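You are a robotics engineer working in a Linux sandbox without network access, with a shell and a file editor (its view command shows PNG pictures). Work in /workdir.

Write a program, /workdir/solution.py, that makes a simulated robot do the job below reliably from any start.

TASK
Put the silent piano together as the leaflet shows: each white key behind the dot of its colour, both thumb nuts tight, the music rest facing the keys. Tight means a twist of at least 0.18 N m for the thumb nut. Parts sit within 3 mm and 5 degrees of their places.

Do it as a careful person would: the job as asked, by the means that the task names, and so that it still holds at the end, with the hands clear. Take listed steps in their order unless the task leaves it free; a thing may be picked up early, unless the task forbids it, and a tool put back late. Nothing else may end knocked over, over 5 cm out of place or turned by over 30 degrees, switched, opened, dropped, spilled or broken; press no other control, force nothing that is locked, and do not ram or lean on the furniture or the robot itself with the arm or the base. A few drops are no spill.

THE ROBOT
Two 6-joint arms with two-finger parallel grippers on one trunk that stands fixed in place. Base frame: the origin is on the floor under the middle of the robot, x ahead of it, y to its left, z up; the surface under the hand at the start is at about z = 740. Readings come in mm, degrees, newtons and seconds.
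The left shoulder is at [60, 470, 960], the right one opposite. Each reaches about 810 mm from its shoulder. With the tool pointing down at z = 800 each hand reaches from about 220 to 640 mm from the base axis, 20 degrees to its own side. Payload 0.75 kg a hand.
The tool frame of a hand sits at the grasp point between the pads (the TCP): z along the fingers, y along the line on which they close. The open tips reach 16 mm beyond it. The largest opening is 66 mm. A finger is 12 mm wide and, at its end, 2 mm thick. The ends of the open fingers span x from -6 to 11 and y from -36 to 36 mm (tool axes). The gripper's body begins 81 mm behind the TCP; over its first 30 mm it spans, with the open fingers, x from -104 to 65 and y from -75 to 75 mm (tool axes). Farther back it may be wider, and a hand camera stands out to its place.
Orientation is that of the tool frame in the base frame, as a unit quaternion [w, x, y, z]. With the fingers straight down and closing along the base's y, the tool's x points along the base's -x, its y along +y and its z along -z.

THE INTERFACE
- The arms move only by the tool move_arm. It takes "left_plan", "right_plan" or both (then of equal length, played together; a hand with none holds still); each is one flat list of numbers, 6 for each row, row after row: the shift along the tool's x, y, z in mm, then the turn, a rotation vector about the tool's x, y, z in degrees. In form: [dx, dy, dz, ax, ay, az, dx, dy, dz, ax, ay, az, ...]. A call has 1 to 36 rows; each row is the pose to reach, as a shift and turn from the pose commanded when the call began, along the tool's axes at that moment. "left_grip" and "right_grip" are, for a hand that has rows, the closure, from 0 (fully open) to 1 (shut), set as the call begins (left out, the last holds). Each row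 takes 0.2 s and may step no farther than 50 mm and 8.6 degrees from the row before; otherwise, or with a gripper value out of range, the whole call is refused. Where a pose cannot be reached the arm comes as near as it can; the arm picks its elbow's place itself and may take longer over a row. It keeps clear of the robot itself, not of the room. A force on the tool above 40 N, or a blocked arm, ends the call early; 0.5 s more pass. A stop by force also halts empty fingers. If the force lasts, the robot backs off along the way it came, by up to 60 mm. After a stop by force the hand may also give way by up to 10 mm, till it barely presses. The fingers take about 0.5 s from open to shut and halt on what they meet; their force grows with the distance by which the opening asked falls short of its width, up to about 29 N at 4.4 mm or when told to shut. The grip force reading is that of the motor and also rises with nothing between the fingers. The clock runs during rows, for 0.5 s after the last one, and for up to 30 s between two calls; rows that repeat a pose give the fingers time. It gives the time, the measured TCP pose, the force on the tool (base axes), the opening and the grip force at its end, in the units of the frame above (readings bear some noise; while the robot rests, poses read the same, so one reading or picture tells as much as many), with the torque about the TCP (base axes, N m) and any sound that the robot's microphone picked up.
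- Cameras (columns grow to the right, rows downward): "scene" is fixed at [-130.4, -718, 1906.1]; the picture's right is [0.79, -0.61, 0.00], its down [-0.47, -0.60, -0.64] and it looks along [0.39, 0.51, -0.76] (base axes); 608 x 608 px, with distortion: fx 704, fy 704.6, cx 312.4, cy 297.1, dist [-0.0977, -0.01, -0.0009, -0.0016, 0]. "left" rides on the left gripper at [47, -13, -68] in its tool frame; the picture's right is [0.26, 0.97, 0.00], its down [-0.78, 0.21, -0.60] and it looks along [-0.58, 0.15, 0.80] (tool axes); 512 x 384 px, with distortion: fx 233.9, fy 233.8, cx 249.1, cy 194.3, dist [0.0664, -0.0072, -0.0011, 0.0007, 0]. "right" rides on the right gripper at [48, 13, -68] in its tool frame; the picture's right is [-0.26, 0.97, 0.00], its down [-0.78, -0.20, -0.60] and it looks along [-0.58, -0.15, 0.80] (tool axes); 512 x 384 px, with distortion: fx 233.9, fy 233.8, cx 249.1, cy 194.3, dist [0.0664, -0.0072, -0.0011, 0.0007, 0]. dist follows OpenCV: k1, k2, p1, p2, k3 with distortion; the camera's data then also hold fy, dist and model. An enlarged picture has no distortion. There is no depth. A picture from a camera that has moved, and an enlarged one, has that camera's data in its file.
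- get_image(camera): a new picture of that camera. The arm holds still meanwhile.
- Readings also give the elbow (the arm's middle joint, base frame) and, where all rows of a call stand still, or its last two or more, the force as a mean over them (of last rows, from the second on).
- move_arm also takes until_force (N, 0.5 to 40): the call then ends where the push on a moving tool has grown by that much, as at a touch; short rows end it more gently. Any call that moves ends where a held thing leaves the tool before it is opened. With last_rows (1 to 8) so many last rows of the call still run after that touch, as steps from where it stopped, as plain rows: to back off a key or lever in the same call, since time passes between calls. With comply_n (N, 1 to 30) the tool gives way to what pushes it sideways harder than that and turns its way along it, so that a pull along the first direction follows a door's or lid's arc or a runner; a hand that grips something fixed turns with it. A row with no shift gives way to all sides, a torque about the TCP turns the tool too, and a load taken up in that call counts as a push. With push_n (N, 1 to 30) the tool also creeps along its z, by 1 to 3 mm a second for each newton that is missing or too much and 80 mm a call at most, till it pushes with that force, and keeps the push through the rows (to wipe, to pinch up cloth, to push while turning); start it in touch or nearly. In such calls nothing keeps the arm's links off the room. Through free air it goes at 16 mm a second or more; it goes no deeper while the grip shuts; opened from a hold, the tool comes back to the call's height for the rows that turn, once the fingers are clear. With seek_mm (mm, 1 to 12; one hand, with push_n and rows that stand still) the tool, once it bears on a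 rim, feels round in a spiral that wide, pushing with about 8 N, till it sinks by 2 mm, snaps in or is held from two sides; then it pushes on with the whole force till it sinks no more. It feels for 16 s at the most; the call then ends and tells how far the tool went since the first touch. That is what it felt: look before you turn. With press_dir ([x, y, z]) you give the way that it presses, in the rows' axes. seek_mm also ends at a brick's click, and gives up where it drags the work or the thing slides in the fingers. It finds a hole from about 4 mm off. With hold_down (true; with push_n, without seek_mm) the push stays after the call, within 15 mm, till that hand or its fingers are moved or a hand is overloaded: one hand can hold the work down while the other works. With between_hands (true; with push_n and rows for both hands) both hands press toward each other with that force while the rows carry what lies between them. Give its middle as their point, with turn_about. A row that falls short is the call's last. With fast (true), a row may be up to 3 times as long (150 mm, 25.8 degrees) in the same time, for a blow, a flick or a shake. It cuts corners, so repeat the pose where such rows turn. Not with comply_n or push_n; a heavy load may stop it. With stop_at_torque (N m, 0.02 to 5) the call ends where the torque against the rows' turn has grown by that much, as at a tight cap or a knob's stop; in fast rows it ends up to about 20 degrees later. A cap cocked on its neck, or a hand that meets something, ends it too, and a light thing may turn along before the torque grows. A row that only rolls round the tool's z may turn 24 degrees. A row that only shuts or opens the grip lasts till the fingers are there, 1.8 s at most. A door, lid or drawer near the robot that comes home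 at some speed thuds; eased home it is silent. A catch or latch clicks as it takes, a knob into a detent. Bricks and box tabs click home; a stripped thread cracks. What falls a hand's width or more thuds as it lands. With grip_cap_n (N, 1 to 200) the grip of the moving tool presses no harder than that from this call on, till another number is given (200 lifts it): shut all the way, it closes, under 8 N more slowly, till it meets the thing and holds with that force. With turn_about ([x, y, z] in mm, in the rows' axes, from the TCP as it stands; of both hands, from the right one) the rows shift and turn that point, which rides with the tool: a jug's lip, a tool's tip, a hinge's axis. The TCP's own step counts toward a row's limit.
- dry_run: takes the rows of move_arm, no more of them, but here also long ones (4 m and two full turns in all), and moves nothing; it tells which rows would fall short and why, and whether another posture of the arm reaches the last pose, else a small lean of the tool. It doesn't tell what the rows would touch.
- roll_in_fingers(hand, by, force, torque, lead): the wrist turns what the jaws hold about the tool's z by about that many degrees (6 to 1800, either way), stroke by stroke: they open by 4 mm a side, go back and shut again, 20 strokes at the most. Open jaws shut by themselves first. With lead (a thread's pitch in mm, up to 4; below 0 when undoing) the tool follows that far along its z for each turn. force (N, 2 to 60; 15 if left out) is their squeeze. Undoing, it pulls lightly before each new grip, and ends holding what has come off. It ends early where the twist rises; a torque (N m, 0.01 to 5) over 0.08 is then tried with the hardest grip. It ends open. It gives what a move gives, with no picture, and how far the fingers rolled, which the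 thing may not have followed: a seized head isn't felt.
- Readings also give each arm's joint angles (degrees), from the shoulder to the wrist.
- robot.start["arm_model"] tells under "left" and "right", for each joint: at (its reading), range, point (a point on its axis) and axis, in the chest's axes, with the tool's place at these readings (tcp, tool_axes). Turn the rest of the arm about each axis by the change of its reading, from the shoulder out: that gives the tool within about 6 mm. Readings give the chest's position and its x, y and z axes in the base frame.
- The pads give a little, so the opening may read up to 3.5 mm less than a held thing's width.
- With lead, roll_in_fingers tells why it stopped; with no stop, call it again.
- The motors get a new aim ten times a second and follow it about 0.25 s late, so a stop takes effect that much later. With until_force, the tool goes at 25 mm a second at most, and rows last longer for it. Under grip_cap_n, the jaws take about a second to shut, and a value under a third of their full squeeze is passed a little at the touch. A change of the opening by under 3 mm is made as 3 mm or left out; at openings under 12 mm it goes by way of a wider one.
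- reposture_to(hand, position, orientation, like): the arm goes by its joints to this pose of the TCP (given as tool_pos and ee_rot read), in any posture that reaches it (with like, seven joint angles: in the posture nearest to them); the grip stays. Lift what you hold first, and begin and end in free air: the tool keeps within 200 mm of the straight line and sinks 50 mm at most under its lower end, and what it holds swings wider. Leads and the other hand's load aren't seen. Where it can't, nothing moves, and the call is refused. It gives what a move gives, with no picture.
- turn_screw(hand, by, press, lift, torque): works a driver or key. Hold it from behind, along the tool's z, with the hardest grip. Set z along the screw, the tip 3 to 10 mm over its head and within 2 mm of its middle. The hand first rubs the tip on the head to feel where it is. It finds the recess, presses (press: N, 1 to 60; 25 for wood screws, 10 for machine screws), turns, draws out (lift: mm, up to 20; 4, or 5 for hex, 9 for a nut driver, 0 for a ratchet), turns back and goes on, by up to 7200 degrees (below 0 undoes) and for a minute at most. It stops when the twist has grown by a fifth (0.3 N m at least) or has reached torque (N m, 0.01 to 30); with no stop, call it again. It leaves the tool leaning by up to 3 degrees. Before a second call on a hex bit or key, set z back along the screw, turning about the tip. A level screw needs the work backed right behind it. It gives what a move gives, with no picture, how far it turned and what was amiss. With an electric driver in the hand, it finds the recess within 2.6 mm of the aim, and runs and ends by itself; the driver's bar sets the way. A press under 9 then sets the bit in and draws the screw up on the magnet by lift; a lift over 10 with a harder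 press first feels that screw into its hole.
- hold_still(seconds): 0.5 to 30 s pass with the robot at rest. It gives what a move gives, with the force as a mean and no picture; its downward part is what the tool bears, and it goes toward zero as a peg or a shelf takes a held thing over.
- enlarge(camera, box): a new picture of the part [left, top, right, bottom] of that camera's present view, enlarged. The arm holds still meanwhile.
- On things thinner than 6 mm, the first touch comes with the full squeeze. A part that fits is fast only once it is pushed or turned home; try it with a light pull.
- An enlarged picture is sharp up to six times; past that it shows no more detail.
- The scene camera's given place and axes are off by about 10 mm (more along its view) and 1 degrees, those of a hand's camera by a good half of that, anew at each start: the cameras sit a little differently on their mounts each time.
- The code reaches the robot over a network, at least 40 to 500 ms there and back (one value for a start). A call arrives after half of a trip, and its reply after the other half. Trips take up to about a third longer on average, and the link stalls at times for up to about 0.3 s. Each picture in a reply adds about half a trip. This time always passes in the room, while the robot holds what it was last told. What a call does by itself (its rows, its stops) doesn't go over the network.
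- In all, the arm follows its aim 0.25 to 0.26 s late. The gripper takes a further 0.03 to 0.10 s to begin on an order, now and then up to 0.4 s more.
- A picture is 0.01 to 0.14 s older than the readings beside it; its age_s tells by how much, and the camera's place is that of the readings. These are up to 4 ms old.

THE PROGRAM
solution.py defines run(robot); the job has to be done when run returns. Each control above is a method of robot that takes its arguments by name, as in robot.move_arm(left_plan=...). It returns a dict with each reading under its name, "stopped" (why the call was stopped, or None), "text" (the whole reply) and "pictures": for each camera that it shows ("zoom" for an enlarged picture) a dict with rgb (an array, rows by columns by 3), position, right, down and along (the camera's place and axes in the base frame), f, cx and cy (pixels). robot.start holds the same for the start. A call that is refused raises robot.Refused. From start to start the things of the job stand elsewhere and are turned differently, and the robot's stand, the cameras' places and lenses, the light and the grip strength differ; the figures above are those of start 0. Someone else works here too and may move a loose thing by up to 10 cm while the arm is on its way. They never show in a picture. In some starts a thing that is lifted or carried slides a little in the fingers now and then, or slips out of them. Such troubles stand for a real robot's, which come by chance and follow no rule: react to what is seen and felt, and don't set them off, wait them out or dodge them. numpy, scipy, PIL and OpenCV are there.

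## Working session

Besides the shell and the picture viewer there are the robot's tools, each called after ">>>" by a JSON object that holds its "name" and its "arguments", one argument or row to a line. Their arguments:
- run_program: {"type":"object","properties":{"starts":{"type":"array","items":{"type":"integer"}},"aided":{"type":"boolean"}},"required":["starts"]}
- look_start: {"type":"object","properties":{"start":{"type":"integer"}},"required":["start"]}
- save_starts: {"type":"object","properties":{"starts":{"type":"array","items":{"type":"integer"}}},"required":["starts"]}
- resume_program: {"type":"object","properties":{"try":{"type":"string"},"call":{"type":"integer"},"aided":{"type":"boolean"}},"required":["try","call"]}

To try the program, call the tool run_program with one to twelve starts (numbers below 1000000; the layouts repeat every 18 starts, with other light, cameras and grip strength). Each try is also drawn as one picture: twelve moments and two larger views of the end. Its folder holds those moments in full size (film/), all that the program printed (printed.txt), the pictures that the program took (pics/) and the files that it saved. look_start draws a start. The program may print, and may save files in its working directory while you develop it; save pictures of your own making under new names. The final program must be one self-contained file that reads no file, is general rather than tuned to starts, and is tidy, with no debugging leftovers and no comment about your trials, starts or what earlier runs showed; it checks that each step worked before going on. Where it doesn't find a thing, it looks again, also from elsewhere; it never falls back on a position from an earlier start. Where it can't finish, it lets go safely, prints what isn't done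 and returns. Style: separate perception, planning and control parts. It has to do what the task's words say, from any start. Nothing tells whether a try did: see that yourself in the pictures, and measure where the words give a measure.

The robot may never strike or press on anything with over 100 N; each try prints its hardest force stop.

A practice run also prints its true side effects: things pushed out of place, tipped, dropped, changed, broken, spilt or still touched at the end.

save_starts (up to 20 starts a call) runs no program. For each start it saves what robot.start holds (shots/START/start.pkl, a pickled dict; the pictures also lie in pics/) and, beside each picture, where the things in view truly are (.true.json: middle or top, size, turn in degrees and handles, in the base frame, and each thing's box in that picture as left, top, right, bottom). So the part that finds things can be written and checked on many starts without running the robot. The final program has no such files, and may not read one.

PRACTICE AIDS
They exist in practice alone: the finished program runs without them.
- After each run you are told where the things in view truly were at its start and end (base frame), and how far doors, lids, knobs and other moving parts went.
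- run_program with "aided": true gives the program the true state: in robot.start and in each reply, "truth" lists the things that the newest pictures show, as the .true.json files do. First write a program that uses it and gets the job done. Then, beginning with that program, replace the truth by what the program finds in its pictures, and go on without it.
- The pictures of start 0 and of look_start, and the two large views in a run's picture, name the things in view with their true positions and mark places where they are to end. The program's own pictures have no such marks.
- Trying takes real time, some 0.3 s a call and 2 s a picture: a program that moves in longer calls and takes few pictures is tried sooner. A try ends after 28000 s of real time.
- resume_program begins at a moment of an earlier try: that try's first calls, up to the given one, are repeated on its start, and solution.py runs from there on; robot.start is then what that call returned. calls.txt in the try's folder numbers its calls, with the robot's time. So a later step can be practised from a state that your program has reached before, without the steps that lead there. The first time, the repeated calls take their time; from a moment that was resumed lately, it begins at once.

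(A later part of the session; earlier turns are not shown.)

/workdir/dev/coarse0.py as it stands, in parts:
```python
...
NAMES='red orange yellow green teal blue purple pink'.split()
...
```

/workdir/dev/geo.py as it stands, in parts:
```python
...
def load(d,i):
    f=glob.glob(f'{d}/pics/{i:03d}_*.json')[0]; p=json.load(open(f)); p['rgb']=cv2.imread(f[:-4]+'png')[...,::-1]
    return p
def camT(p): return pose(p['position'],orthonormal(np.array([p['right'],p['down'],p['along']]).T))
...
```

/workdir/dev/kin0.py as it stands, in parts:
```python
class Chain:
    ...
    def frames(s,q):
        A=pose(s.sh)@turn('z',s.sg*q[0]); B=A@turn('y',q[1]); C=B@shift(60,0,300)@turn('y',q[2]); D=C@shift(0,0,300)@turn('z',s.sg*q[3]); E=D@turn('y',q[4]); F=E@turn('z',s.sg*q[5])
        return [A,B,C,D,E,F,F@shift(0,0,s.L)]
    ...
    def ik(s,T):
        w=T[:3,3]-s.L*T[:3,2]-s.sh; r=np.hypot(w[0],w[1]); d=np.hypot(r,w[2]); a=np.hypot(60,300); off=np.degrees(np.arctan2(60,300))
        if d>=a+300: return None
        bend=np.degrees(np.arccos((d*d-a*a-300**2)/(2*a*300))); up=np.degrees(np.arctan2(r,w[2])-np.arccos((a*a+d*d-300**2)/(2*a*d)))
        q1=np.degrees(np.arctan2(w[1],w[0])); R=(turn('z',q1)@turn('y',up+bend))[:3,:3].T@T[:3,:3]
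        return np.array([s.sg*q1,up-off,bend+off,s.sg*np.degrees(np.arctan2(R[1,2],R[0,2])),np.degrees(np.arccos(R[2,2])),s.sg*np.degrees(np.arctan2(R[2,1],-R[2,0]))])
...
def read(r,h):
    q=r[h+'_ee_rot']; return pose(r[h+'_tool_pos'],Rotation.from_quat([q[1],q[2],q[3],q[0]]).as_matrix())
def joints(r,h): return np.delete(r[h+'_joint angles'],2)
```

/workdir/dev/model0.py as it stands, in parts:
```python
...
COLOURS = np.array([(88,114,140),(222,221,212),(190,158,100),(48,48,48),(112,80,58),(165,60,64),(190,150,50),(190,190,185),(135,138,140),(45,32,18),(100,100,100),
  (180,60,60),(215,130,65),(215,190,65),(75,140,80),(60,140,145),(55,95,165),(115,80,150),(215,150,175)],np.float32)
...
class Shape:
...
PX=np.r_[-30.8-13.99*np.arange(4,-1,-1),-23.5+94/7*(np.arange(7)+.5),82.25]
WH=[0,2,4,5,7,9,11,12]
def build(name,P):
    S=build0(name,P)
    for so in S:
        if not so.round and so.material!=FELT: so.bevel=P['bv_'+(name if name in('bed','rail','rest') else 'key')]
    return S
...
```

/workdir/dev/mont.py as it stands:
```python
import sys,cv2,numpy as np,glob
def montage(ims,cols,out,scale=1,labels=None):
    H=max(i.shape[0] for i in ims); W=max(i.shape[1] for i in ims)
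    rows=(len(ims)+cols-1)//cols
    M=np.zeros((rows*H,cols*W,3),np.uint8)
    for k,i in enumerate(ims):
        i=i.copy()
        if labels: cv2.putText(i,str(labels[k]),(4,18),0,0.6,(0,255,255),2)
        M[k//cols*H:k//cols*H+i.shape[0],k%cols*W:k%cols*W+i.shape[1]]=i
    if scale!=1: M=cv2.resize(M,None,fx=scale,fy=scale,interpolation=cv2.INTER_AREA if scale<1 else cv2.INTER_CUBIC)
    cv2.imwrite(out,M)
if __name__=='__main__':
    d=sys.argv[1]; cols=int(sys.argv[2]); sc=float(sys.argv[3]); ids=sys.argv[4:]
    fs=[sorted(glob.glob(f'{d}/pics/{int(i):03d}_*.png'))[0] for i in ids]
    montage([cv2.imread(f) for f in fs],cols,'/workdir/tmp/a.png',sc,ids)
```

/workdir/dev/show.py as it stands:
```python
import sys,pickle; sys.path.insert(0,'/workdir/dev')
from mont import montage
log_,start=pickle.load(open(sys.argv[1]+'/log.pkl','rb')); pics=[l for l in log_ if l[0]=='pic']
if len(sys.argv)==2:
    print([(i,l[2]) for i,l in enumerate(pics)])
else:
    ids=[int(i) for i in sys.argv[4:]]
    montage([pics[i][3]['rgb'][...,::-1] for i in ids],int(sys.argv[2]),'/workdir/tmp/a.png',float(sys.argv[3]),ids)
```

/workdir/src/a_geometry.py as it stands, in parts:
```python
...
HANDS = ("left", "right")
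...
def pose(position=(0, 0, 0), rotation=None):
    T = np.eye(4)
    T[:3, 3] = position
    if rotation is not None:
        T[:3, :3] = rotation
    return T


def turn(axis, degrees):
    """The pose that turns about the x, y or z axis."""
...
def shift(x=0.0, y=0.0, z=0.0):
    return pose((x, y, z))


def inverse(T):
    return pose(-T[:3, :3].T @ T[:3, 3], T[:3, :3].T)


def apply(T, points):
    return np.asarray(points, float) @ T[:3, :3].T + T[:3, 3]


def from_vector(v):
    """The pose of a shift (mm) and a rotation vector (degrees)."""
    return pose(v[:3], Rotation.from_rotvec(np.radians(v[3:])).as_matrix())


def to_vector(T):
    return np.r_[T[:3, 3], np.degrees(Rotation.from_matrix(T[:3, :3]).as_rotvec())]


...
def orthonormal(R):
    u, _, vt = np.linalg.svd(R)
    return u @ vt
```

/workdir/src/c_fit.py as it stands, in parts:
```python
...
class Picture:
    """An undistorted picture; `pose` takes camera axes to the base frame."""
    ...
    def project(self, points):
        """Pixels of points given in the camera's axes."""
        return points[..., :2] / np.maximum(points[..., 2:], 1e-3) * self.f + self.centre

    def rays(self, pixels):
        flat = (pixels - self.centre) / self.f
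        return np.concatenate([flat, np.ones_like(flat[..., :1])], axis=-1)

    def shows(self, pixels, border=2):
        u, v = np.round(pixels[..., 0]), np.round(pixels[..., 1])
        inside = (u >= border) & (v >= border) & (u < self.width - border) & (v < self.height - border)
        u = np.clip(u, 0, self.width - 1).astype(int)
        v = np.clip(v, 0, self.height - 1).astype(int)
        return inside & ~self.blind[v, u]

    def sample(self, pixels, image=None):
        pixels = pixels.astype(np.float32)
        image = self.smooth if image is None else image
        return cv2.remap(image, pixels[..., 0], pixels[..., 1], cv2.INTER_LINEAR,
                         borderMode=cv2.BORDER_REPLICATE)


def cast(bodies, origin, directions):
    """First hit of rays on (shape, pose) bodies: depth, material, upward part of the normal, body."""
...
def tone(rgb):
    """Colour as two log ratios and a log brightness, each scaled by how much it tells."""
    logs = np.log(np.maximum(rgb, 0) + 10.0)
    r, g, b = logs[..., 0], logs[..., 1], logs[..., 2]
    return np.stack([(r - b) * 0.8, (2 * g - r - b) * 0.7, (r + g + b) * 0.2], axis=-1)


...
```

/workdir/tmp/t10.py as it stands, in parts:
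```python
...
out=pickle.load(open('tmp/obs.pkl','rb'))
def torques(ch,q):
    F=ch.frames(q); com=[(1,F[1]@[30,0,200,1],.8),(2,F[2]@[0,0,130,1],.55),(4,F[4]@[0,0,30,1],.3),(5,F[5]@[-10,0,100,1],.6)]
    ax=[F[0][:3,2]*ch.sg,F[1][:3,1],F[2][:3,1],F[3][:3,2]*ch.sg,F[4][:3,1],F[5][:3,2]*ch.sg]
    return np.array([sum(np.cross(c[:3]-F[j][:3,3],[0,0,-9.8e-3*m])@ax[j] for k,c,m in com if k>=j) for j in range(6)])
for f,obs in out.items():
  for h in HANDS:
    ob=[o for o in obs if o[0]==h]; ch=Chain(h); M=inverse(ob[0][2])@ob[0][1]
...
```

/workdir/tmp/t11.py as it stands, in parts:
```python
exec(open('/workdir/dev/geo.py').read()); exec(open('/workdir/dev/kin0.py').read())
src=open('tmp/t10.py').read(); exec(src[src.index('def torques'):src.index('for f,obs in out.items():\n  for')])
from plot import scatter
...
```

View /workdir/tmp/a.png

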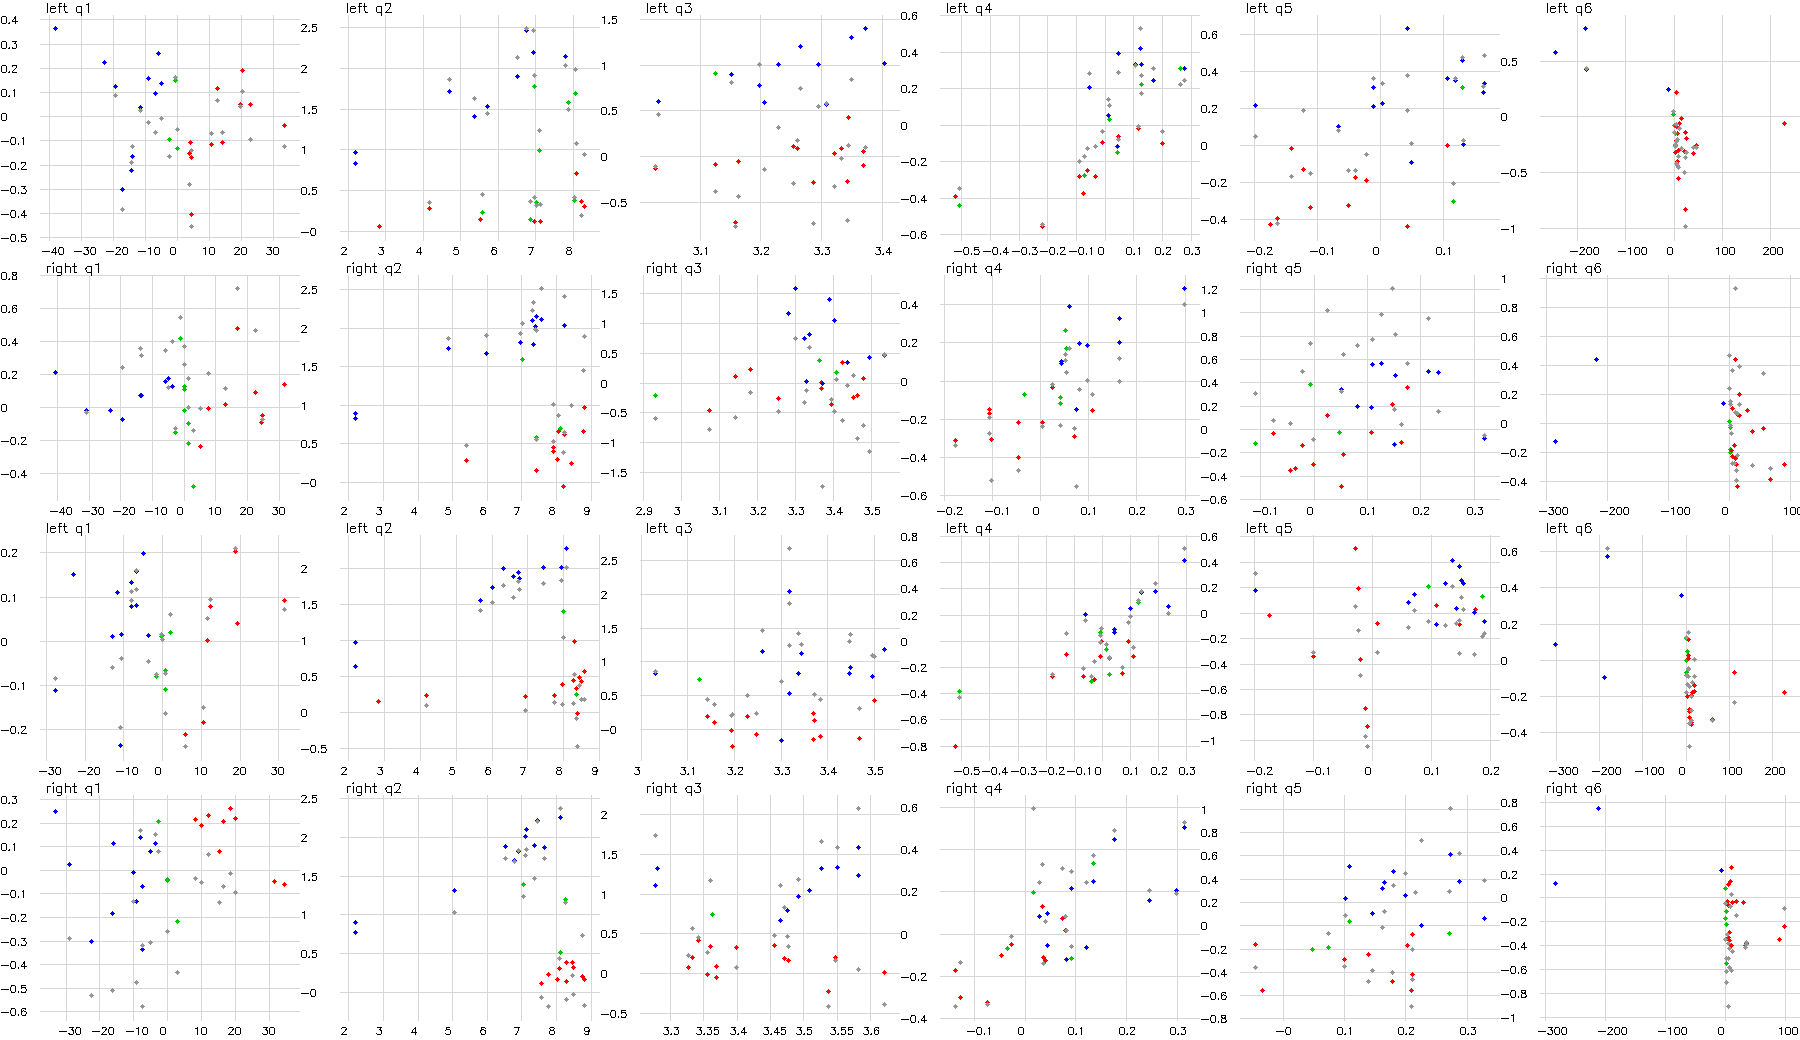

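```bash
cd /workdir && cat > tmp/t12.py <<'E'
exec(open('/workdir/dev/geo.py').read()); exec(open('/workdir/dev/kin0.py').read())
log,st=pickle.load(open('runs/007_start7/log.pkl','rb')); h='right'; ch=Chain(h); prev=ch.ik(read(st,h)); t=0
for n,l in enumerate(log):
    if l[0]=='pic' or l[1]!=h: continue
    qc=ch.ik(l[2]); R=read(l[3],h); qr=ch.ik(R)
    print(l[0][0],'%5.1f'%(l[3]['clock']-t),np.round(qc).astype(int),np.sign(qc-prev).astype(int),qr-qc,np.round(R[:3,3]-l[2][:3,3],1),np.array(l[3][h+'_contact_force'])); prev=qc; t=l[3]['clock']
print(log[-4][3]['text']); print(log[60][3]['text'] if log[60][0]!='pic' else log[61][3]['text'])
E
python3 tmp/t12.py; sed -n 60,66p runs/007_start7/calls.txt | cut -c1-300
```

```text
a   7.2 [  22  -22  125   -6   63 -155] [-1 -1  1 -1 -1 -1] [ 0.25  0.9  -0.06 -0.06  0.51  0.75] [-1.1  0.6 -4.5] [6.9 3.  3. ]
m  73.0 [  22  -22  125   -6   63 -155] [0 0 0 0 0 0] [0.06 0.46 0.28 0.   0.19 0.08] [-1.6 -0.4 -4.1] [0.4 0.2 0.6]
m   2.3 [  22  -22  125   -6   63 -155] [0 0 0 0 0 0] [0.06 0.46 0.28 0.   0.19 0.08] [-1.6 -0.4 -4.1] [2.4 1.  1.9]
m   2.3 [  22  -22  125   -6   63 -155] [0 0 0 0 0 0] [ 0.06  0.45  0.31 -0.    0.18  0.09] [-1.7 -0.4 -4.2] [2.6 1.6 2.5]
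m   2.3 [  22  -22  125   -6   63 -155] [0 0 0 0 0 0] [0.04 0.44 0.34 0.   0.16 0.07] [-1.7 -0.5 -4.3] [2.  0.8 2.1]
m   2.6 [  22  -22  125   -6   63 -155] [0 0 0 0 0 0] [0.04 0.45 0.35 0.   0.14 0.07] [-1.7 -0.5 -4.4] [ 2.6  1.2 -0.4]
a   2.8 [  57   43   38  -13   77 -163] [ 1  1 -1 -1  1 -1] [-0.06  0.38  1.04  0.25 -0.17  0.23] [ -1.1  -1.3 -10.8] [-11.4 -16.   -5.3]
m   1.3 [  57   42   46  -14   70 -161] [ 0 -1  1 -1 -1  1] [-0.04  1.2   0.21  0.34  0.26 -0.55] [ -1.2  -0.8 -14.8] [6.6 9.6 2.8]
m   2.7 [  34   39   51    1   61 -161] [-1 -1  1  1 -1  1] [-0.3   2.26  0.01 -0.05  0.61 -0.17] [  0.5  -3.8 -25.8] [17.  11.2  0.9]
m   2.5 [  51   31   75  -17   43 -156] [ 1 -1  1 -1 -1  1] [ 0.21  2.22 -0.22 -0.06  0.38  0.11] [ -2.1   0.2 -22.3] [ 9.5 13.3 -1.6]
m   2.2 [  43   40   67   -7   45 -155] [-1  1 -1  1  1  1] [-0.34  0.31  0.79  0.13 -0.07 -0.22] [-0.7 -5.1 -8.6] [-9.2 -9.3  0.4]
m   2.3 [  34   26   88   -7   33 -150] [-1 -1  1  1 -1  1] [-0.13  1.81  0.33  0.2   0.06 -0.33] [ -2.4  -2.8 -20.3] [12.1  7.7 -4.1]
m   2.7 [  53   46   56  -11   55 -147] [ 1  1 -1 -1  1  1] [ 0.26  0.38  0.97 -0.12 -0.07 -0.03] [ -4.7  -1.9 -10.2] [ -9.6 -11.8  -0.1]
m   2.4 [  55   35   63  -32   67 -137] [ 1 -1  1 -1  1  1] [-0.22  1.87  0.35  0.21 -0.29  0.25] [  0.6  -1.6 -21. ] [ 9.2 12.1 -0.8]
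m   3.3 [  26   25   78    7   68 -126] [-1 -1  1  1  1  1] [ 0.02  1.7   0.41 -0.3  -0.18 -0.03] [ -1.5  -1.6 -17.4] [13.1  6.7 -0.4]
m   2.5 [  46   21   83   -8   55 -122] [ 1 -1  1 -1 -1  1] [ 0.22  1.89  0.16  0.08  0.28 -0.07] [ -2.7   0.3 -18.7] [9.2 9.8 0.5]
m   2.7 [  62   51   39  -27   67 -122] [ 1  1 -1 -1  1  1] [ 0.08  0.17  1.59  0.16 -0.55  0.08] [ -2.9  -1.7 -11.9] [ -8.  -17.5  -2.1]
m   2.8 [  45   29   80  -13   52 -121] [-1 -1  1  1 -1  1] [-0.19  2.02 -0.01  0.07  0.47 -0.11] [ -1.3  -3.9 -19.6] [10.2 11.4 -2.2]
m   2.3 [  54   32   63  -13   64 -113] [ 1  1 -1 -1  1  1] [ 0.21  0.11  1.34 -0.11 -0.42  0.14] [-3.6 -1.6 -9.1] [ -8.  -11.1  -3. ]
m   2.3 [  46   43   48   -8   72 -106] [-1  1 -1  1  1  1] [-0.07  0.14  1.32 -0.13 -0.48 -0.36] [-1.4 -2.9 -9.1] [-12.3 -12.3  -2.7]
m   2.3 [  56   47   53  -14   64 -100] [ 1  1  1 -1 -1  1] [ 0.19  0.32  0.19  0.22  0.37 -0.28] [-3.4 -0.5 -5.1] [1.9 1.7 3.2]
m   3.2 [ 51   6 105 -27  51 -91] [-1 -1  1 -1 -1  1] [ 0.08  1.32  0.21  0.45  0.32 -0.39] [ -2.4  -0.8 -12.1] [ 6.4  8.6 -0.6]
m   2.3 [ 63  38  61 -33  84 -73] [ 1  1 -1 -1  1  1] [ 0.23  0.24  1.11  0.5  -0.16 -0.03] [-4.8 -1.6 -8.6] [ -6.1 -12.2  -0.3]
m   3.1 [ 53  32  75 -12  64 -40] [-1 -1  1  1 -1  1] [-0.01  1.9   0.34  0.02  0.1  -0.4 ] [ -2.5  -3.4 -19.4] [ 9.5 12.2 -2.1]
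m   2.9 [45 28 69 -4 77 -5] [-1 -1 -1  1  1  1] [ 0.14  2.1   0.66 -0.11 -0.25 -0.39] [ -2.1  -0.8 -22.4] [ 2.4  2.9 -5.2]
m   3.0 [41 28 77 10 70 30] [-1  1  1  1 -1  1] [ 0.11  1.39  0.07 -0.32  0.23 -0.38] [ -1.8  -1.6 -12.7] [7.1 7.2 0.5]
m   4.3 [ 38  50  42  17  65 126] [-1  1 -1  1 -1  1] [ 0.21  0.21  1.24 -0.17  0.01 -0.24] [ -4.6  -1.4 -10.6] [-12.7  -9.    0. ]
a   5.3 [  22  -22  125   -6   63 -155] [-1 -1  1 -1 -1 -1] [0.11 0.78 0.08 0.1  0.04 0.12] [-0.3  0.8 -4.4] [ 4.1  1.6 -0.8]
a   2.5 [  54   42   55    0   82 -126] [ 1  1 -1  1  1  1] [-0.05  0.16  1.32 -0.1  -0.56 -0.03] [-1.6 -3.6 -8.3] [ -8.  -13.   -1.5]
a  10.3 [ 54  42  55   0  82 -36] [0 0 0 1 0 1] [-0.04  0.52  0.74 -0.07 -0.2  -0.35] [-1.3 -2.8 -8.7] [-3.  -3.3 -0.7]
clock: 160.8
left_tool_pos: [376.1, 252.2, 993.6]
left_ee_rot: [0.316, 0.623, 0.634, -0.332]
left_contact_force: [-8.6, 2.0, -1.2]
left_moment: [-0.1, 0.07, -0.17]
left_grip_width: 66.1
left_gripper_force: 0.1
left_joint angles: [9.8, 0.8, 0.0, 119.1, 61.3, 66.6, -109.2]
left_elbow: [123.2, 459.0, 1259.0]
right_tool_pos: [378.7, -33.1, 891.7]
right_ee_rot: [0.007, 1.0, 0.0, -0.004]
right_contact_force: [-4.9, -7.8, -0.1]
right_moment: [0.11, -0.21, 0.03]
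right_grip_width: 65.8
right_gripper_force: 0.1
right_joint angles: [53.9, 42.9, 0.0, 56.3, -0.1, 81.7, -126.1]
right_elbow: [206.1, -269.9, 1138.9]
chest position: [-0.0, 0.1, 960.0]
chest axes: [[1.0, 0.0, 0.0], [0.0, 1.0, 0.0], [0.0, 0.0, 1.0]]
clock: 89.7
left_tool_pos: [329.6, 379.9, 995.3]
left_ee_rot: [-0.002, 0.993, -0.001, 0.122]
left_contact_force: [6.7, -3.4, 1.2]
left_mean force: [6.4, -2.83, 1.61]
left_moment: [-0.1, 0.07, 0.05]
left_grip_width: 66.1
left_gripper_force: 0.0
left_joint angles: [22.4, -21.0, 0.0, 125.0, -6.2, 63.2, -155.6]
left_elbow: [12.2, 489.7, 1261.1]
right_tool_pos: [328.3, -380.5, 995.6]
right_ee_rot: [0.003, 0.992, 0.0, 0.123]
right_contact_force: [2.6, 1.2, -0.4]
right_mean force: [1.99, 0.57, -0.02]
right_moment: [0.09, 0.05, 0.02]
right_grip_width: 65.8
right_gripper_force: 0.1
right_joint angles: [22.5, -21.4, 0.0, 125.2, -6.4, 63.3, -155.2]
right_elbow: [10.0, -491.0, 1260.9]
right joints allow a turn about the tool's z of: [330.0, -20.0]
chest position: [-0.0, 0.1, 960.0]
chest axes: [[1.0, 0.0, 0.0], [0.0, 1.0, 0.0], [0.0, 0.0, 1.0]]
60 87.1 s move_arm
61 87.5 s enlarge
62 89.7 s move_arm
63 92.5 s reposture_to
64 93.8 s move_arm
65 94.2 s enlarge
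66 96.5 s move_arm
```

```bash
cd /workdir && cat > tmp/t13.py <<'E'
exec(open('/workdir/dev/geo.py').read()); exec(open('/workdir/dev/kin0.py').read())
# exact link lengths from readings
D=[]
for run in('runs/007_start0','runs/007_start7'):
    log,st=pickle.load(open(run+'/log.pkl','rb'))
    for l in log:
        if l[0]!='pic': D.append((l[1],joints(l[3],l[1]),read(l[3],l[1])))
def fk(x,h,q):
    sg=-1 if h=='left' else 1
    return pose((60+x[0],-(470+x[1])*sg,960+x[2]))@turn('z',sg*q[0])@turn('y',q[1])@shift(60+x[3],0,300+x[4])@turn('y',q[2])@shift(0,0,300+x[5])@turn('z',sg*q[3])@turn('y',q[4])@turn('z',sg*q[5])@shift(x[7],0,199.7+x[6])
s=least_squares(lambda x:np.r_[np.concatenate([fk(x,h,q)[:3,3]-T[:3,3] for h,q,T in D]),x*.5],np.zeros(8)); print(s.x,s.fun.std())
print(json.dumps(st['arm_model']['left'])[:1500]); print({k:v for k,v in log[3][3].items() if k!='rgb'} if log[3][0]=='pic' else {k:v for k,v in log[5][3].items() if k!='rgb'})
for s in range(18):
    st=pickle.load(open(f'shots/{s}/start.pkl','rb')); print(st['chest position'],end='')
E
python3 tmp/t13.py; python3 dev/show.py runs/007_start7 2 1.9 0 2 24 26
```

```text
[-0.03  0.04 -0.11 -0.55  0.04  0.1  -0.02 -0.04] 0.25333535152305536
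{"at": [34.26, 8.35, 0.0, 86.33, -0.05, 86.33, 34.14], "range": [[-175.0, 175.0], [-104.0, 70.0], [0.0, 0.0], [2.0, 178.0], [-175.0, 175.0], [-105.0, 126.0], [-175.0, 175.0]], "point": [[60.0, 470.0, -48.0], [60.0, 470.0, 0.0], [60.0, 470.0, 0.0], [144.7, 412.3, 288.2], [309.5, 300.1, 271.8], [391.8, 244.0, 263.7], [390.4, 245.1, 158.9]], "axis": [[0.0, 0.0, -1.0], [0.563, 0.8265, 0.0], [0.0, 0.0, 0.0], [0.563, 0.8265, 0.0], [-0.8237, 0.5611, 0.0817], [0.563, 0.8264, 0.0009], [0.0141, -0.0107, 0.9998]], "slides": [false, false, false, false, false, false, false], "tcp": [389.1, 246.1, 63.9], "tool_axes": [[-0.9999, 0.0013, 0.0133], [0.0015, 0.9999, 0.0107], [-0.0133, 0.0107, -0.9999]]}
{'position': array([ 357.9,  392.5, 1073.3]), 'right': array([ 0.25, -0.97,  0.06]), 'down': array([-0.9 , -0.21,  0.39]), 'along': array([-0.36, -0.15, -0.92]), 'f': 390.2, 'cx': 245.5, 'cy': 219.2, 'age_s': 0.047}
[0.0, 0.1, 960.1][0.0, 0.1, 960.1][0.1, -0.1, 959.9][-0.0, -0.1, 960.1][0.1, 0.1, 960.0][-0.0, -0.0, 960.1][0.2, 0.0, 960.0][-0.0, 0.1, 960.0][0.1, -0.1, 960.1][-0.0, -0.2, 960.0][0.1, -0.3, 960.0][0.0, -0.0, 960.0][-0.1, -0.1, 960.1][0.0, -0.1, 960.1][-0.0, -0.1, 960.0][-0.2, 0.0, 960.0][-0.0, -0.1, 959.8][0.0, -0.1, 960.0]
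```

View /workdir/tmp/a.png

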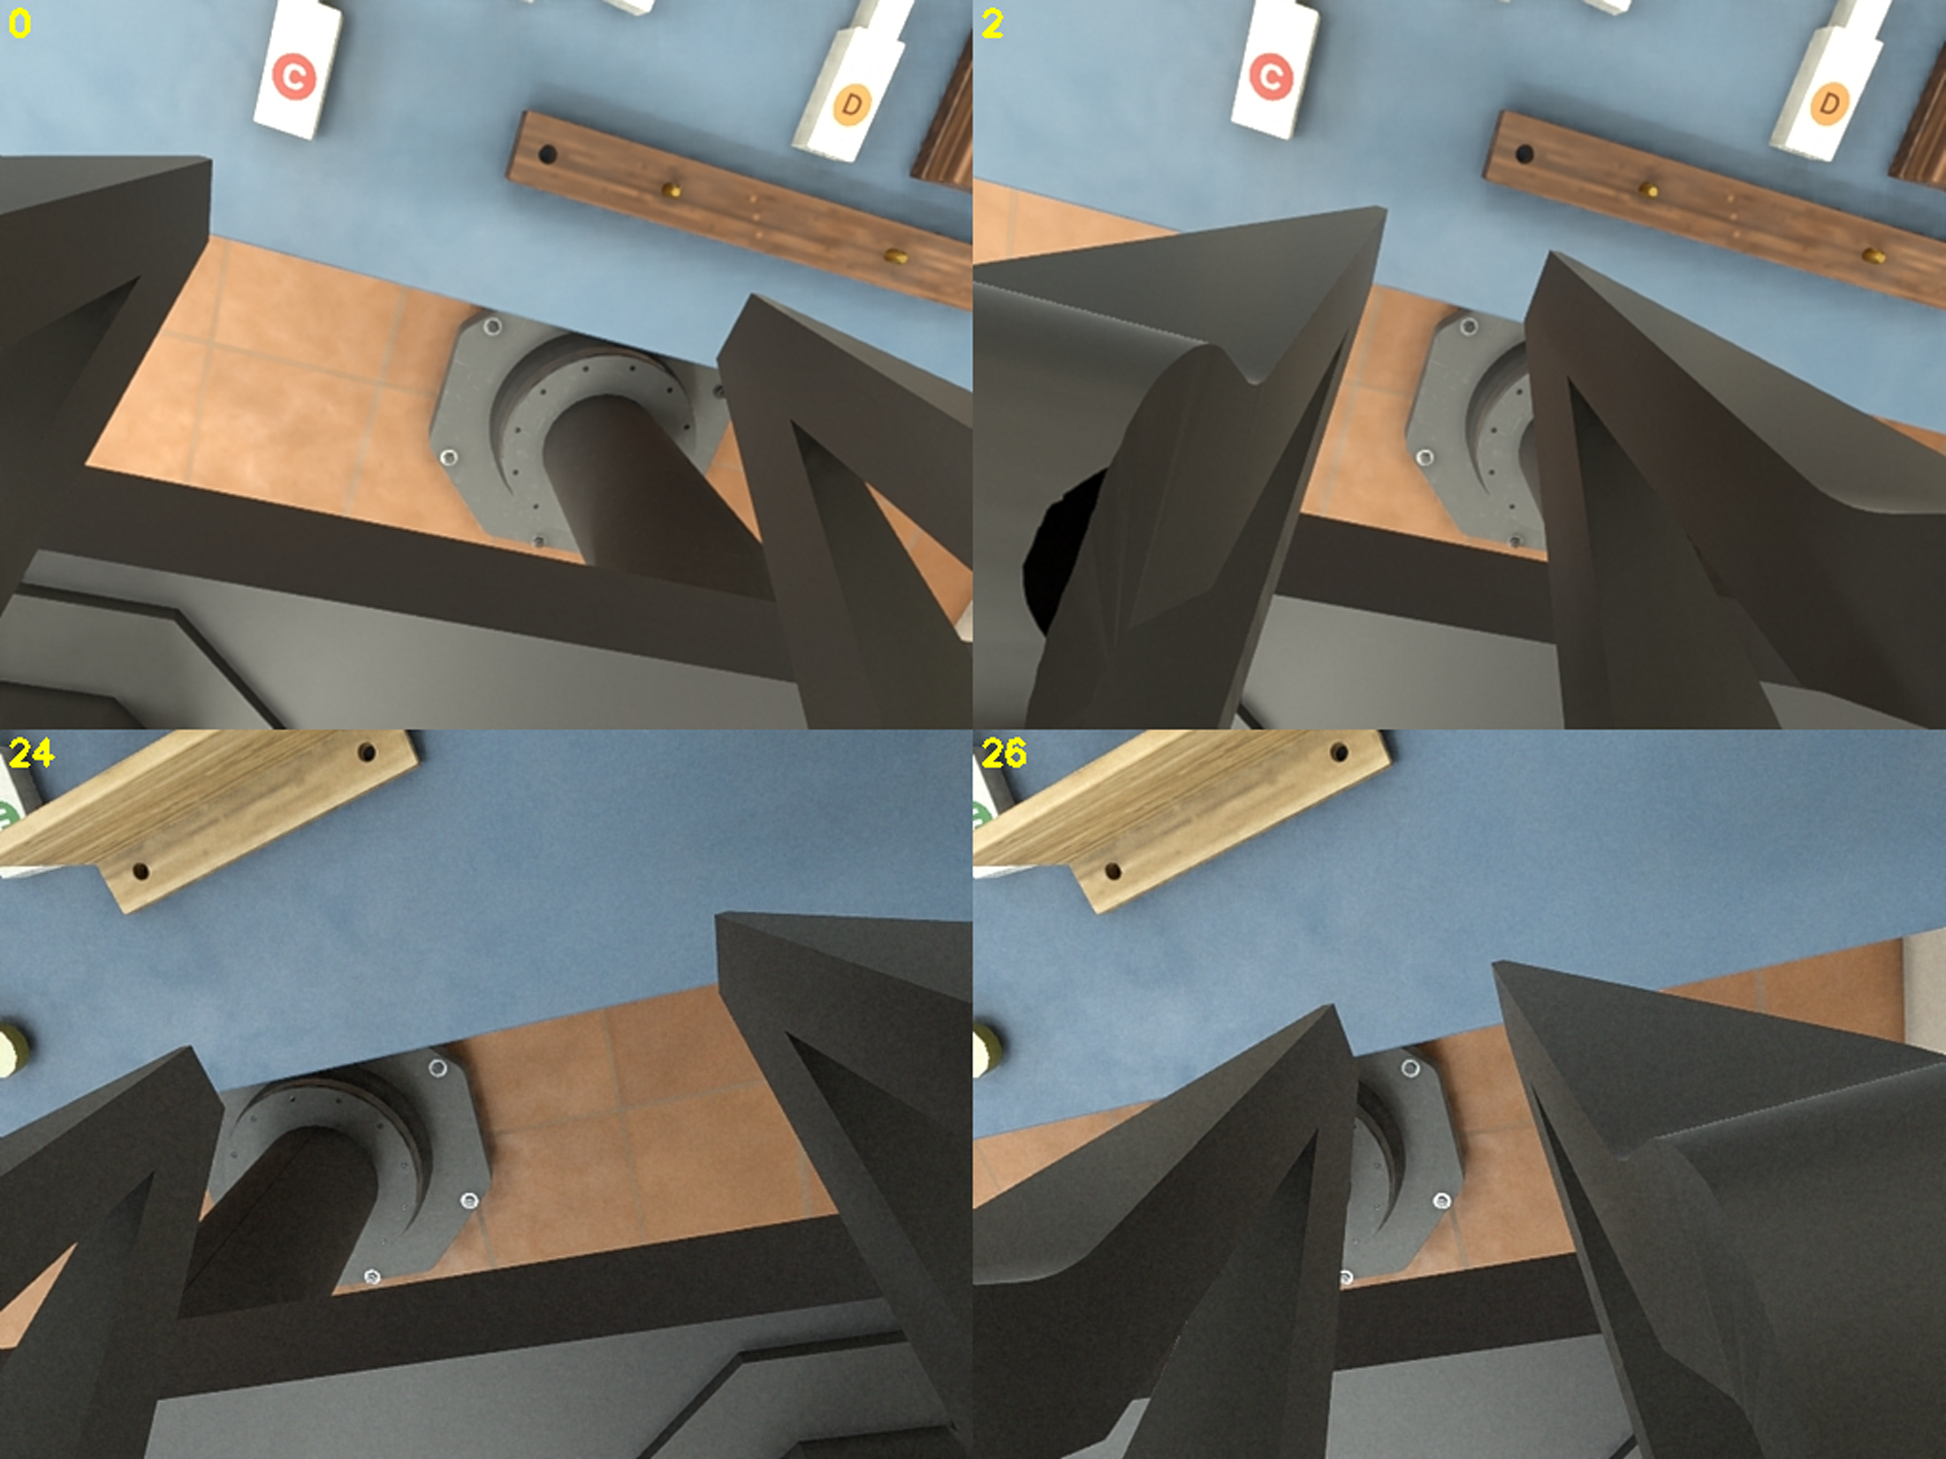

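```bash
cd /workdir && sed -i 's/60,0,300)/59.55,0,300)/; s/hypot(60,300)/hypot(59.55,300)/; s/arctan2(60,300)/arctan2(59.55,300)/' dev/kin0.py && cat > tmp/t14.py <<'E'
src=open('tmp/t10.py').read(); exec(src[:src.index('for f,obs in out.items():\n  for')])
mounts={}
for f,obs in out.items():
  for h in HANDS:
    ob=[o for o in obs if o[0]==h]; ch=Chain(h); M=np.mean([inverse(o[2])@o[1] for o in ob],0); M[:3,:3]=orthonormal(M[:3,:3])
    qs=[ch.ik(o[1]@inverse(M)) for o in ob]; tq=[torques(ch,q) for q in qs]
    def model(x,q,t):
        S=pose(ch.sh); return S@from_vector(x[18:24])@inverse(S)@ch.fk(q+x[:6]+x[12:18]*t)@M@from_vector(x[6:12])
    for sd in ([2]*6+[5]*3+[.4]*3+[0]*6+[3,3,3,.5,.5,0],[2]*6+[5]*3+[.4]*3+[0,.2,.2,.2,.2,0]+[3,3,3,0,0,0]):
        sd=np.array(sd)
        def errs(x): return [to_vector(inverse(o[4])@model(x,q,t)) for o,q,t in zip(ob,qs,tq)]
        L=[np.linalg.cholesky(np.linalg.inv(np.linalg.inv(o[5])*4+np.diag([.2,.2,.2,.03,.03,.03])**2)).T for o in ob]
        s=least_squares(lambda y:np.r_[np.concatenate([l@e for l,e in zip(L,errs(y*sd))]),y],np.zeros(24),loss='soft_l1')
        x=s.x*sd; print(f,h,'%.0f'%s.cost,x[sd>0]); mounts.setdefault((f,h),(M,M@from_vector(x[6:12])))
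log,st=pickle.load(open('runs/007_start7/log.pkl','rb')); pics=[l for l in log if l[0]=='pic']
px={('left',0):[(212,159),(210,238),(752,293),(717,357)],('left',2):[(414,208),(405,283),(578,251),(551,322)],('right',24):[(191,315),(223,378),(715,184),(719,263)],('right',26):[(360,274),(385,338),(519,234),(532,308)]}
for h in HANDS:
    for c in range(4):
        def res(p):
            r=[]
            for (hh,k),v in px.items():
                if hh!=h: continue
                pic=Picture(pics[k][3],np.eye(4)); w=pics[k][4][h+'_grip_width']; sg=-1 if c<2 else 1
                r+=list(pic.project(apply(inverse(mounts['7',h][1]),p+[0,sg*w/2,0]))-((np.array(v[c])+.5)/1.9-.5))
            return r
        s=least_squares(res,np.array([0,0,16.])); print(h,c,s.x,s.fun)
print([pics[k][4][pics[k][1]+'_grip_width'] for k in(0,1,2,3,24,25,26,27)],repr(pics[0][3]['right'].tolist()),pics[0][3]['position'].tolist())
pickle.dump(mounts,open('tmp/mounts.pkl','wb'))
E
python3 tmp/t14.py
```

```text
0b left 16 [-0.36 -0.48 -0.36 -0.19  0.51  2.41  4.48  1.19  3.28 -0.33 -0.24 -0.32 -3.23 -2.79 -0.65  0.03  0.75]
0b left 95 [-0.28 -0.12  0.28  0.07  0.46  2.43  4.67  0.32  3.65 -0.47 -0.27 -0.36  0.01 -0.21  0.29  0.01 -3.38 -1.93 -0.81]
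0b right 14 [ 0.26  0.13 -0.1   0.96 -1.72  2.23  1.44  6.24 -0.08 -0.26 -0.07  0.01 -0.74 -6.42  0.17  0.03 -0.02]
0b right 14 [ 0.25  0.19 -0.21  0.96 -1.72  2.22  1.45  6.23 -0.06 -0.26 -0.07  0.01 -0.01  0.03 -0.03 -0.03 -0.84 -6.45  0.37]
7 left 19 [-0.46 -0.41 -0.05  0.86 -0.86  1.61 -1.83  5.71  4.09  0.4   0.36  0.16 -3.44 -0.29 -0.36 -0.08  0.53]
7 left 65 [-0.32 -0.16  0.61  1.07 -0.81  1.73 -1.96  5.28  4.3   0.3   0.37  0.16  0.   -0.22  0.15  0.04 -2.95  0.75 -1.24]
7 right 17 [-0.16  0.16 -0.08  1.42 -1.91 -1.25  1.89  3.46  2.21  0.49 -0.05 -0.1  -5.41 -1.76 -0.48  0.19 -0.1 ]
7 right 19 [-0.15 -0.15 -0.18  1.46 -1.88 -1.24  1.91  3.66  1.78  0.47 -0.05 -0.11  0.    0.06 -0.16 -0.19 -5.03 -1.48 -1.43]
left 0 [ 8.15 -0.37 15.61] [ 0.13 -0.53 -0.14  0.55]
left 1 [-0.29  0.53 13.24] [ 0.07 -0.28 -0.07  0.3 ]
left 2 [ 8.42 -0.01 15.14] [-0.14  0.53  0.13 -0.51]
left 3 [-1.35 -0.12 14.9 ] [-0.25  1.07  0.24 -1.03]
right 0 [ 8.16  0.68 16.74] [ 0.06  0.26 -0.06 -0.25]
right 1 [-0.98  1.06 15.62] [-0.13 -0.57  0.13  0.55]
right 2 [ 8.43  1.08 16.26] [ 0.08  0.3  -0.08 -0.32]
right 3 [-0.94  0.61 14.91] [ 0.09  0.37 -0.09 -0.38]
[66.1, 43.0, 19.9, 5.9, 66.1, 43.0, 19.9, 5.9] [0.2466, -0.9674, 0.0574] [357.9, 392.5, 1073.3]
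```

```bash
cd /workdir && cat > tmp/t15.py <<'E'
exec(open('/workdir/dev/geo.py').read()); exec(open('/workdir/dev/kin0.py').read()); exec(open('/workdir/dev/coarse0.py').read())
P=pickle.load(open('tmp/P3.pkl','rb')); acc={}
for f in('0b','7'):
    views,bodies,meta=pickle.load(open(f'tmp/cal_{f}.pkl','rb')); shapes={k:Shape(build(k,P)) for k in set(b[0] for b in bodies)}; sc=[(shapes[b[0]],b[1]) for b in bodies]; G=[]
    for v,m in zip(views,meta):
        pic=v[0]
        if np.linalg.norm(to_vector(inverse(m[1])@pic.pose)[:3])>16: continue
        t=tone(pic.smooth); blue=(t[...,0]<-.15)&(t[...,0]>-.6)&(np.abs(t[...,1])<.15)&~pic.blind
        ref=pic.smooth[blue]; ref=np.median(ref[ref.sum(1)>np.percentile(ref.sum(1),40)],0); G.append(ref); gain=COLOURS[0]/ref
        uv=np.stack(np.meshgrid(np.arange(0,512,2.),np.arange(0,384,2.)),-1); d,mat,up,ow=cast(sc,pic.pose[:3,3],pic.rays(uv).reshape(-1,3)@pic.pose[:3,:3].T)
        lab=(mat*2+(up>.8)).reshape(192,256).astype(np.uint8); pure=(cv2.erode(lab,np.ones((3,3)))==cv2.dilate(lab,np.ones((3,3))))&~pic.blind[::2,::2]
        for l in np.unique(lab[pure]):
            k=pure&(lab==l)
            if l>1 and k.sum()>3:
                c=pic.smooth[::2,::2][k]*gain
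                if l//2>=DOT: tt=tone(c)[:,:2]; s=np.linalg.norm(tt,axis=1); c=c[s>=np.median(s)]
                acc.setdefault(l,[]).append(np.median(c,0))
    print(np.array(G)[::4].round().astype(int).tolist())
nm='TABLE IVORY WOOD EBONY WALNUT FELT BRASS STEEL LEAD HOLE UNKNOWN'.split()+NAMES
for l in sorted(acc):
    a=np.array(acc[l]); print(nm[l//2],'top' if l%2 else 'side',len(a),np.median(a,0).round(),np.percentile(tone(a),10,axis=0),np.percentile(tone(a),90,axis=0))
E
python3 tmp/t15.py
```

```text
[[102, 123, 142], [96, 117, 134], [101, 121, 138], [92, 115, 134], [94, 117, 136], [88, 109, 130], [94, 115, 137], [110, 133, 156], [99, 119, 140], [83, 103, 123]]
[[123, 145, 157], [123, 147, 161], [122, 146, 159], [123, 148, 162], [126, 150, 163], [125, 150, 169], [122, 147, 165], [119, 141, 158], [118, 141, 158], [120, 145, 163]]
IVORY side 76 [84. 92. 91.] [-0.08  0.03  2.64] [-0.04  0.06  2.94]
IVORY top 75 [188. 201. 214.] [-0.15 -0.02  3.16] [-0.04  0.04  3.29]
WOOD side 76 [88. 78. 59.] [0.25 0.1  2.45] [0.35 0.14 2.75]
WOOD top 73 [164. 152. 114.] [0.23 0.12 2.96] [0.33 0.15 3.06]
EBONY side 44 [21. 27. 32.] [-0.32 -0.    2.02] [-0.08  0.04  2.25]
EBONY top 19 [51. 54. 54.] [-0.1   0.01  2.39] [-0.01  0.04  2.57]
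WALNUT side 76 [45. 34. 26.] [ 0.26 -0.05  2.05] [0.51 0.02 2.44]
WALNUT top 76 [95. 79. 67.] [ 0.17 -0.02  2.64] [0.31 0.   2.78]
FELT top 76 [134.  68.  74.] [ 0.41 -0.5   2.69] [ 0.47 -0.46  2.8 ]
STEEL side 39 [160. 172. 186.] [-0.12 -0.01  2.94] [-0.05  0.03  3.22]
STEEL top 6 [115. 119. 118.] [-0.06  0.03  2.86] [-0.    0.04  3.05]
LEAD top 22 [116. 124. 131.] [-0.13  0.01  2.86] [0.   0.05 2.98]
HOLE side 1 [130. 128.  98.] [0.2  0.16 2.91] [0.2  0.16 2.91]
HOLE top 2 [19. 15. 13.] [ 0.19 -0.05  1.84] [ 0.21 -0.04  2.02]
UNKNOWN side 29 [83. 36. 11.] [ 1.02 -0.12  2.24] [1.27 0.1  2.38]
red top 57 [162. 115. 122.] [ 0.14 -0.38  2.85] [ 0.4  -0.19  3.04]
orange top 63 [166. 125.  93.] [ 0.29 -0.    2.87] [0.61 0.11 3.01]
yellow top 58 [164. 167.  98.] [0.22 0.28 2.88] [0.66 0.53 3.06]
green top 69 [100. 147. 117.] [-0.14  0.26  2.78] [-0.07  0.52  3.03]
teal top 60 [109. 160. 171.] [-0.47  0.16  2.89] [-0.28  0.34  3.09]
blue top 70 [ 88. 118. 170.] [-0.63 -0.06  2.79] [-0.37 -0.03  3.07]
purple top 60 [140. 134. 179.] [-0.25 -0.39  2.91] [-0.15 -0.15  3.13]
pink top 60 [159. 132. 153.] [-0.02 -0.3   2.94] [ 0.11 -0.17  3.11]
```

```bash
cd /workdir && cat > tmp/t16.py <<'E'
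exec(open('/workdir/dev/geo.py').read()); exec(open('/workdir/dev/kin0.py').read()); exec(open('/workdir/dev/coarse0.py').read())
P=pickle.load(open('tmp/P3.pkl','rb')); acc={}
a=np.arange(24)*np.pi/12; ring=np.c_[np.cos(a),np.sin(a),0*a]*6.4
for f in('0b','7'):
    views,bodies,meta=pickle.load(open(f'tmp/cal_{f}.pkl','rb'))
    for v,m in zip(views,meta):
        pic=v[0]
        if np.linalg.norm(to_vector(inverse(m[1])@pic.pose)[:3])>16: continue
        t=tone(pic.smooth); blue=(t[...,0]<-.1)&(t[...,0]>-.6)&(np.abs(t[...,1])<.15)&~pic.blind
        ref=pic.smooth[blue]; ref=np.median(ref[ref.sum(1)>np.percentile(ref.sum(1),40)],0); gain=np.array([100,122,141])/ref
        for b in bodies:
            for i,c in ([(i,[(i-3.5)*23.5,-128.3,22]) for i in range(8)] if b[0]=='bed' else [(b[0],[(b[0]-3.5)*23.5-PX[WH[b[0]]],-114,15])] if isinstance(b[0],int) else []):
                X=apply(inverse(pic.pose)@b[1],ring+c); uv=pic.project(X)
                if X[0,2]>0 and pic.shows(uv).all() and X[0,2]<300: acc.setdefault((i,b[0]=='bed',f),[]).append(np.median(pic.sample(uv[None],pic.rgb)[0],0)*gain)
for l in sorted(acc):
    a=np.array(acc[l]); print(NAMES[l[0]],l[1:],len(a),np.median(a,0).round(),np.percentile(tone(a),10,axis=0),np.percentile(tone(a),90,axis=0))
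for s in range(18):
    t=json.load(open(f'shots/{s}/pics/000_scene.true.json'))['things']; print(s,' '.join(x['name'][:2] for x in t))
E
python3 tmp/t16.py
```

```text
red (False, '0b') 1 [177. 120. 118.] [ 0.3  -0.24  2.99] [ 0.3  -0.24  2.99]
red (True, '0b') 19 [176. 101.  98.] [ 0.39 -0.43  2.82] [ 0.55 -0.3   2.99]
red (True, '7') 20 [165.  90.  86.] [ 0.33 -0.48  2.78] [ 0.72 -0.27  2.96]
orange (False, '0b') 15 [218. 161. 116.] [0.44 0.   3.02] [0.58 0.04 3.14]
orange (False, '7') 17 [189. 156. 123.] [0.23 0.   3.  ] [0.46 0.08 3.09]
orange (True, '0b') 22 [224. 162. 105.] [0.5  0.   2.98] [0.7  0.08 3.11]
orange (True, '7') 21 [195. 146. 104.] [0.36 0.02 2.94] [0.77 0.14 3.09]
yellow (False, '0b') 6 [230. 215. 130.] [0.36 0.26 3.14] [0.51 0.37 3.21]
yellow (False, '7') 5 [193. 198. 137.] [0.19 0.22 3.11] [0.29 0.29 3.14]
yellow (True, '0b') 22 [231. 213. 113.] [0.43 0.29 3.04] [0.75 0.52 3.19]
yellow (True, '7') 21 [198. 191. 113.] [0.27 0.24 3.03] [0.6  0.45 3.16]
green (False, '0b') 8 [ 92. 146.  92.] [-0.03  0.41  2.78] [0.02 0.64 2.97]
green (False, '7') 14 [123. 154. 127.] [-0.04  0.21  2.83] [0.04 0.41 3.05]
green (True, '0b') 22 [109. 155. 111.] [-0.05  0.34  2.83] [0.01 0.58 3.01]
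green (True, '7') 22 [ 99. 141.  99.] [-0.04  0.35  2.82] [0.03 0.54 2.97]
teal (True, '0b') 27 [ 92. 156. 159.] [-0.5   0.24  2.88] [-0.27  0.43  3.05]
teal (True, '7') 25 [ 86. 147. 147.] [-0.45  0.24  2.85] [-0.29  0.41  3.03]
blue (False, '0b') 15 [ 78. 108. 159.] [-0.59 -0.06  2.79] [-0.35 -0.02  3.  ]
blue (False, '7') 18 [148. 164. 188.] [-0.21 -0.03  3.04] [-0.15 -0.01  3.15]
blue (True, '0b') 22 [ 89. 122. 175.] [-0.62 -0.07  2.83] [-0.34 -0.04  3.05]
blue (True, '7') 24 [ 82. 112. 164.] [-0.55 -0.07  2.81] [-0.35 -0.03  3.02]
purple (False, '0b') 3 [146. 127. 166.] [-0.15 -0.26  2.94] [-0.1  -0.26  3.05]
purple (False, '7') 1 [142. 126. 173.] [-0.14 -0.29  3.03] [-0.14 -0.29  3.03]
purple (True, '0b') 19 [130. 101. 163.] [-0.18 -0.51  2.88] [-0.12 -0.29  3.04]
purple (True, '7') 22 [124. 104. 155.] [-0.16 -0.48  2.85] [-0.12 -0.26  3.03]
pink (False, '0b') 11 [225. 183. 197.] [ 0.09 -0.22  3.17] [ 0.14 -0.16  3.25]
pink (False, '7') 13 [193. 167. 180.] [-0.02 -0.18  3.12] [ 0.08 -0.09  3.19]
pink (True, '0b') 18 [222. 164. 180.] [ 0.13 -0.29  3.09] [ 0.2  -0.21  3.22]
pink (True, '7') 20 [200. 156. 171.] [ 0.06 -0.26  3.08] [ 0.17 -0.16  3.18]
0 ke re bl or bl ye gr bl te bl bl bl pu pi ke mu
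1 ke re bl or bl ye gr bl te bl bl bl pu pi ke mu
2 ke re bl or bl ye gr bl te bl bl bl pu pi ke mu
3 ke re bl or bl ye gr bl te bl bl bl pu pi ke mu
4 ke re bl or bl ye gr bl te bl bl bl pu pi ke mu
5 ke re bl or bl ye gr bl te bl bl bl pu pi ke mu
6 ke re bl or bl ye gr bl te bl bl bl pu pi ke mu
7 ke re bl or bl ye gr bl te bl bl bl pu pi ke mu
8 ke re bl or bl ye gr bl te bl bl bl pu pi ke mu
9 ke re bl or bl ye gr bl te bl bl bl pu pi ke mu
10 ke re bl or bl ye gr bl te bl bl bl pu pi ke mu
11 ke re bl or bl ye gr bl te bl bl bl pu pi ke mu
12 ke re bl or bl ye gr bl te bl bl bl pu pi ke mu
13 ke re bl or bl ye gr bl te bl bl bl pu pi ke mu
14 ke re bl or bl ye gr bl te bl bl bl pu pi ke mu
15 ke re bl or bl ye gr bl te bl bl bl pu pi ke mu
16 ke re bl or bl ye gr bl te bl bl bl pu pi ke mu
17 ke re bl or bl ye gr bl te bl bl bl pu pi ke mu
```

```bash
cd /workdir && cat > tmp/t17.py <<'E'
exec(open('/workdir/dev/geo.py').read())
ims=[]
for s in range(18):
    p=pickle.load(open(f'shots/{s}/start.pkl','rb'))['pictures']['scene']; C=camT(p)
    X,Y=np.meshgrid(np.arange(1000,100,-2.8),np.arange(750,-750,-2.8),indexing='ij'); Pw=np.stack([X,Y,0*X+745],-1).reshape(-1,3)
    uv=cv2.projectPoints(apply(inverse(C),Pw),np.zeros(3),np.zeros(3),np.array([[p['f'],0,p['cx']],[0,p.get('fy',p['f']),p['cy']],[0,0,1]]),np.array(p['dist']))[0].reshape(X.shape+(2,)).astype(np.float32)
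    im=cv2.remap(p['rgb'][...,::-1],uv[...,0],uv[...,1],1)
    for x in(300,500,700): cv2.line(im,(0,int((1000-x)/2.8)),(12,int((1000-x)/2.8)),(0,0,255),2)
    ims.append(im)
montage(ims,4,'tmp/a.png',.92,list(range(18)))
E
python3 tmp/t17.py
```

```text
(no output)
```

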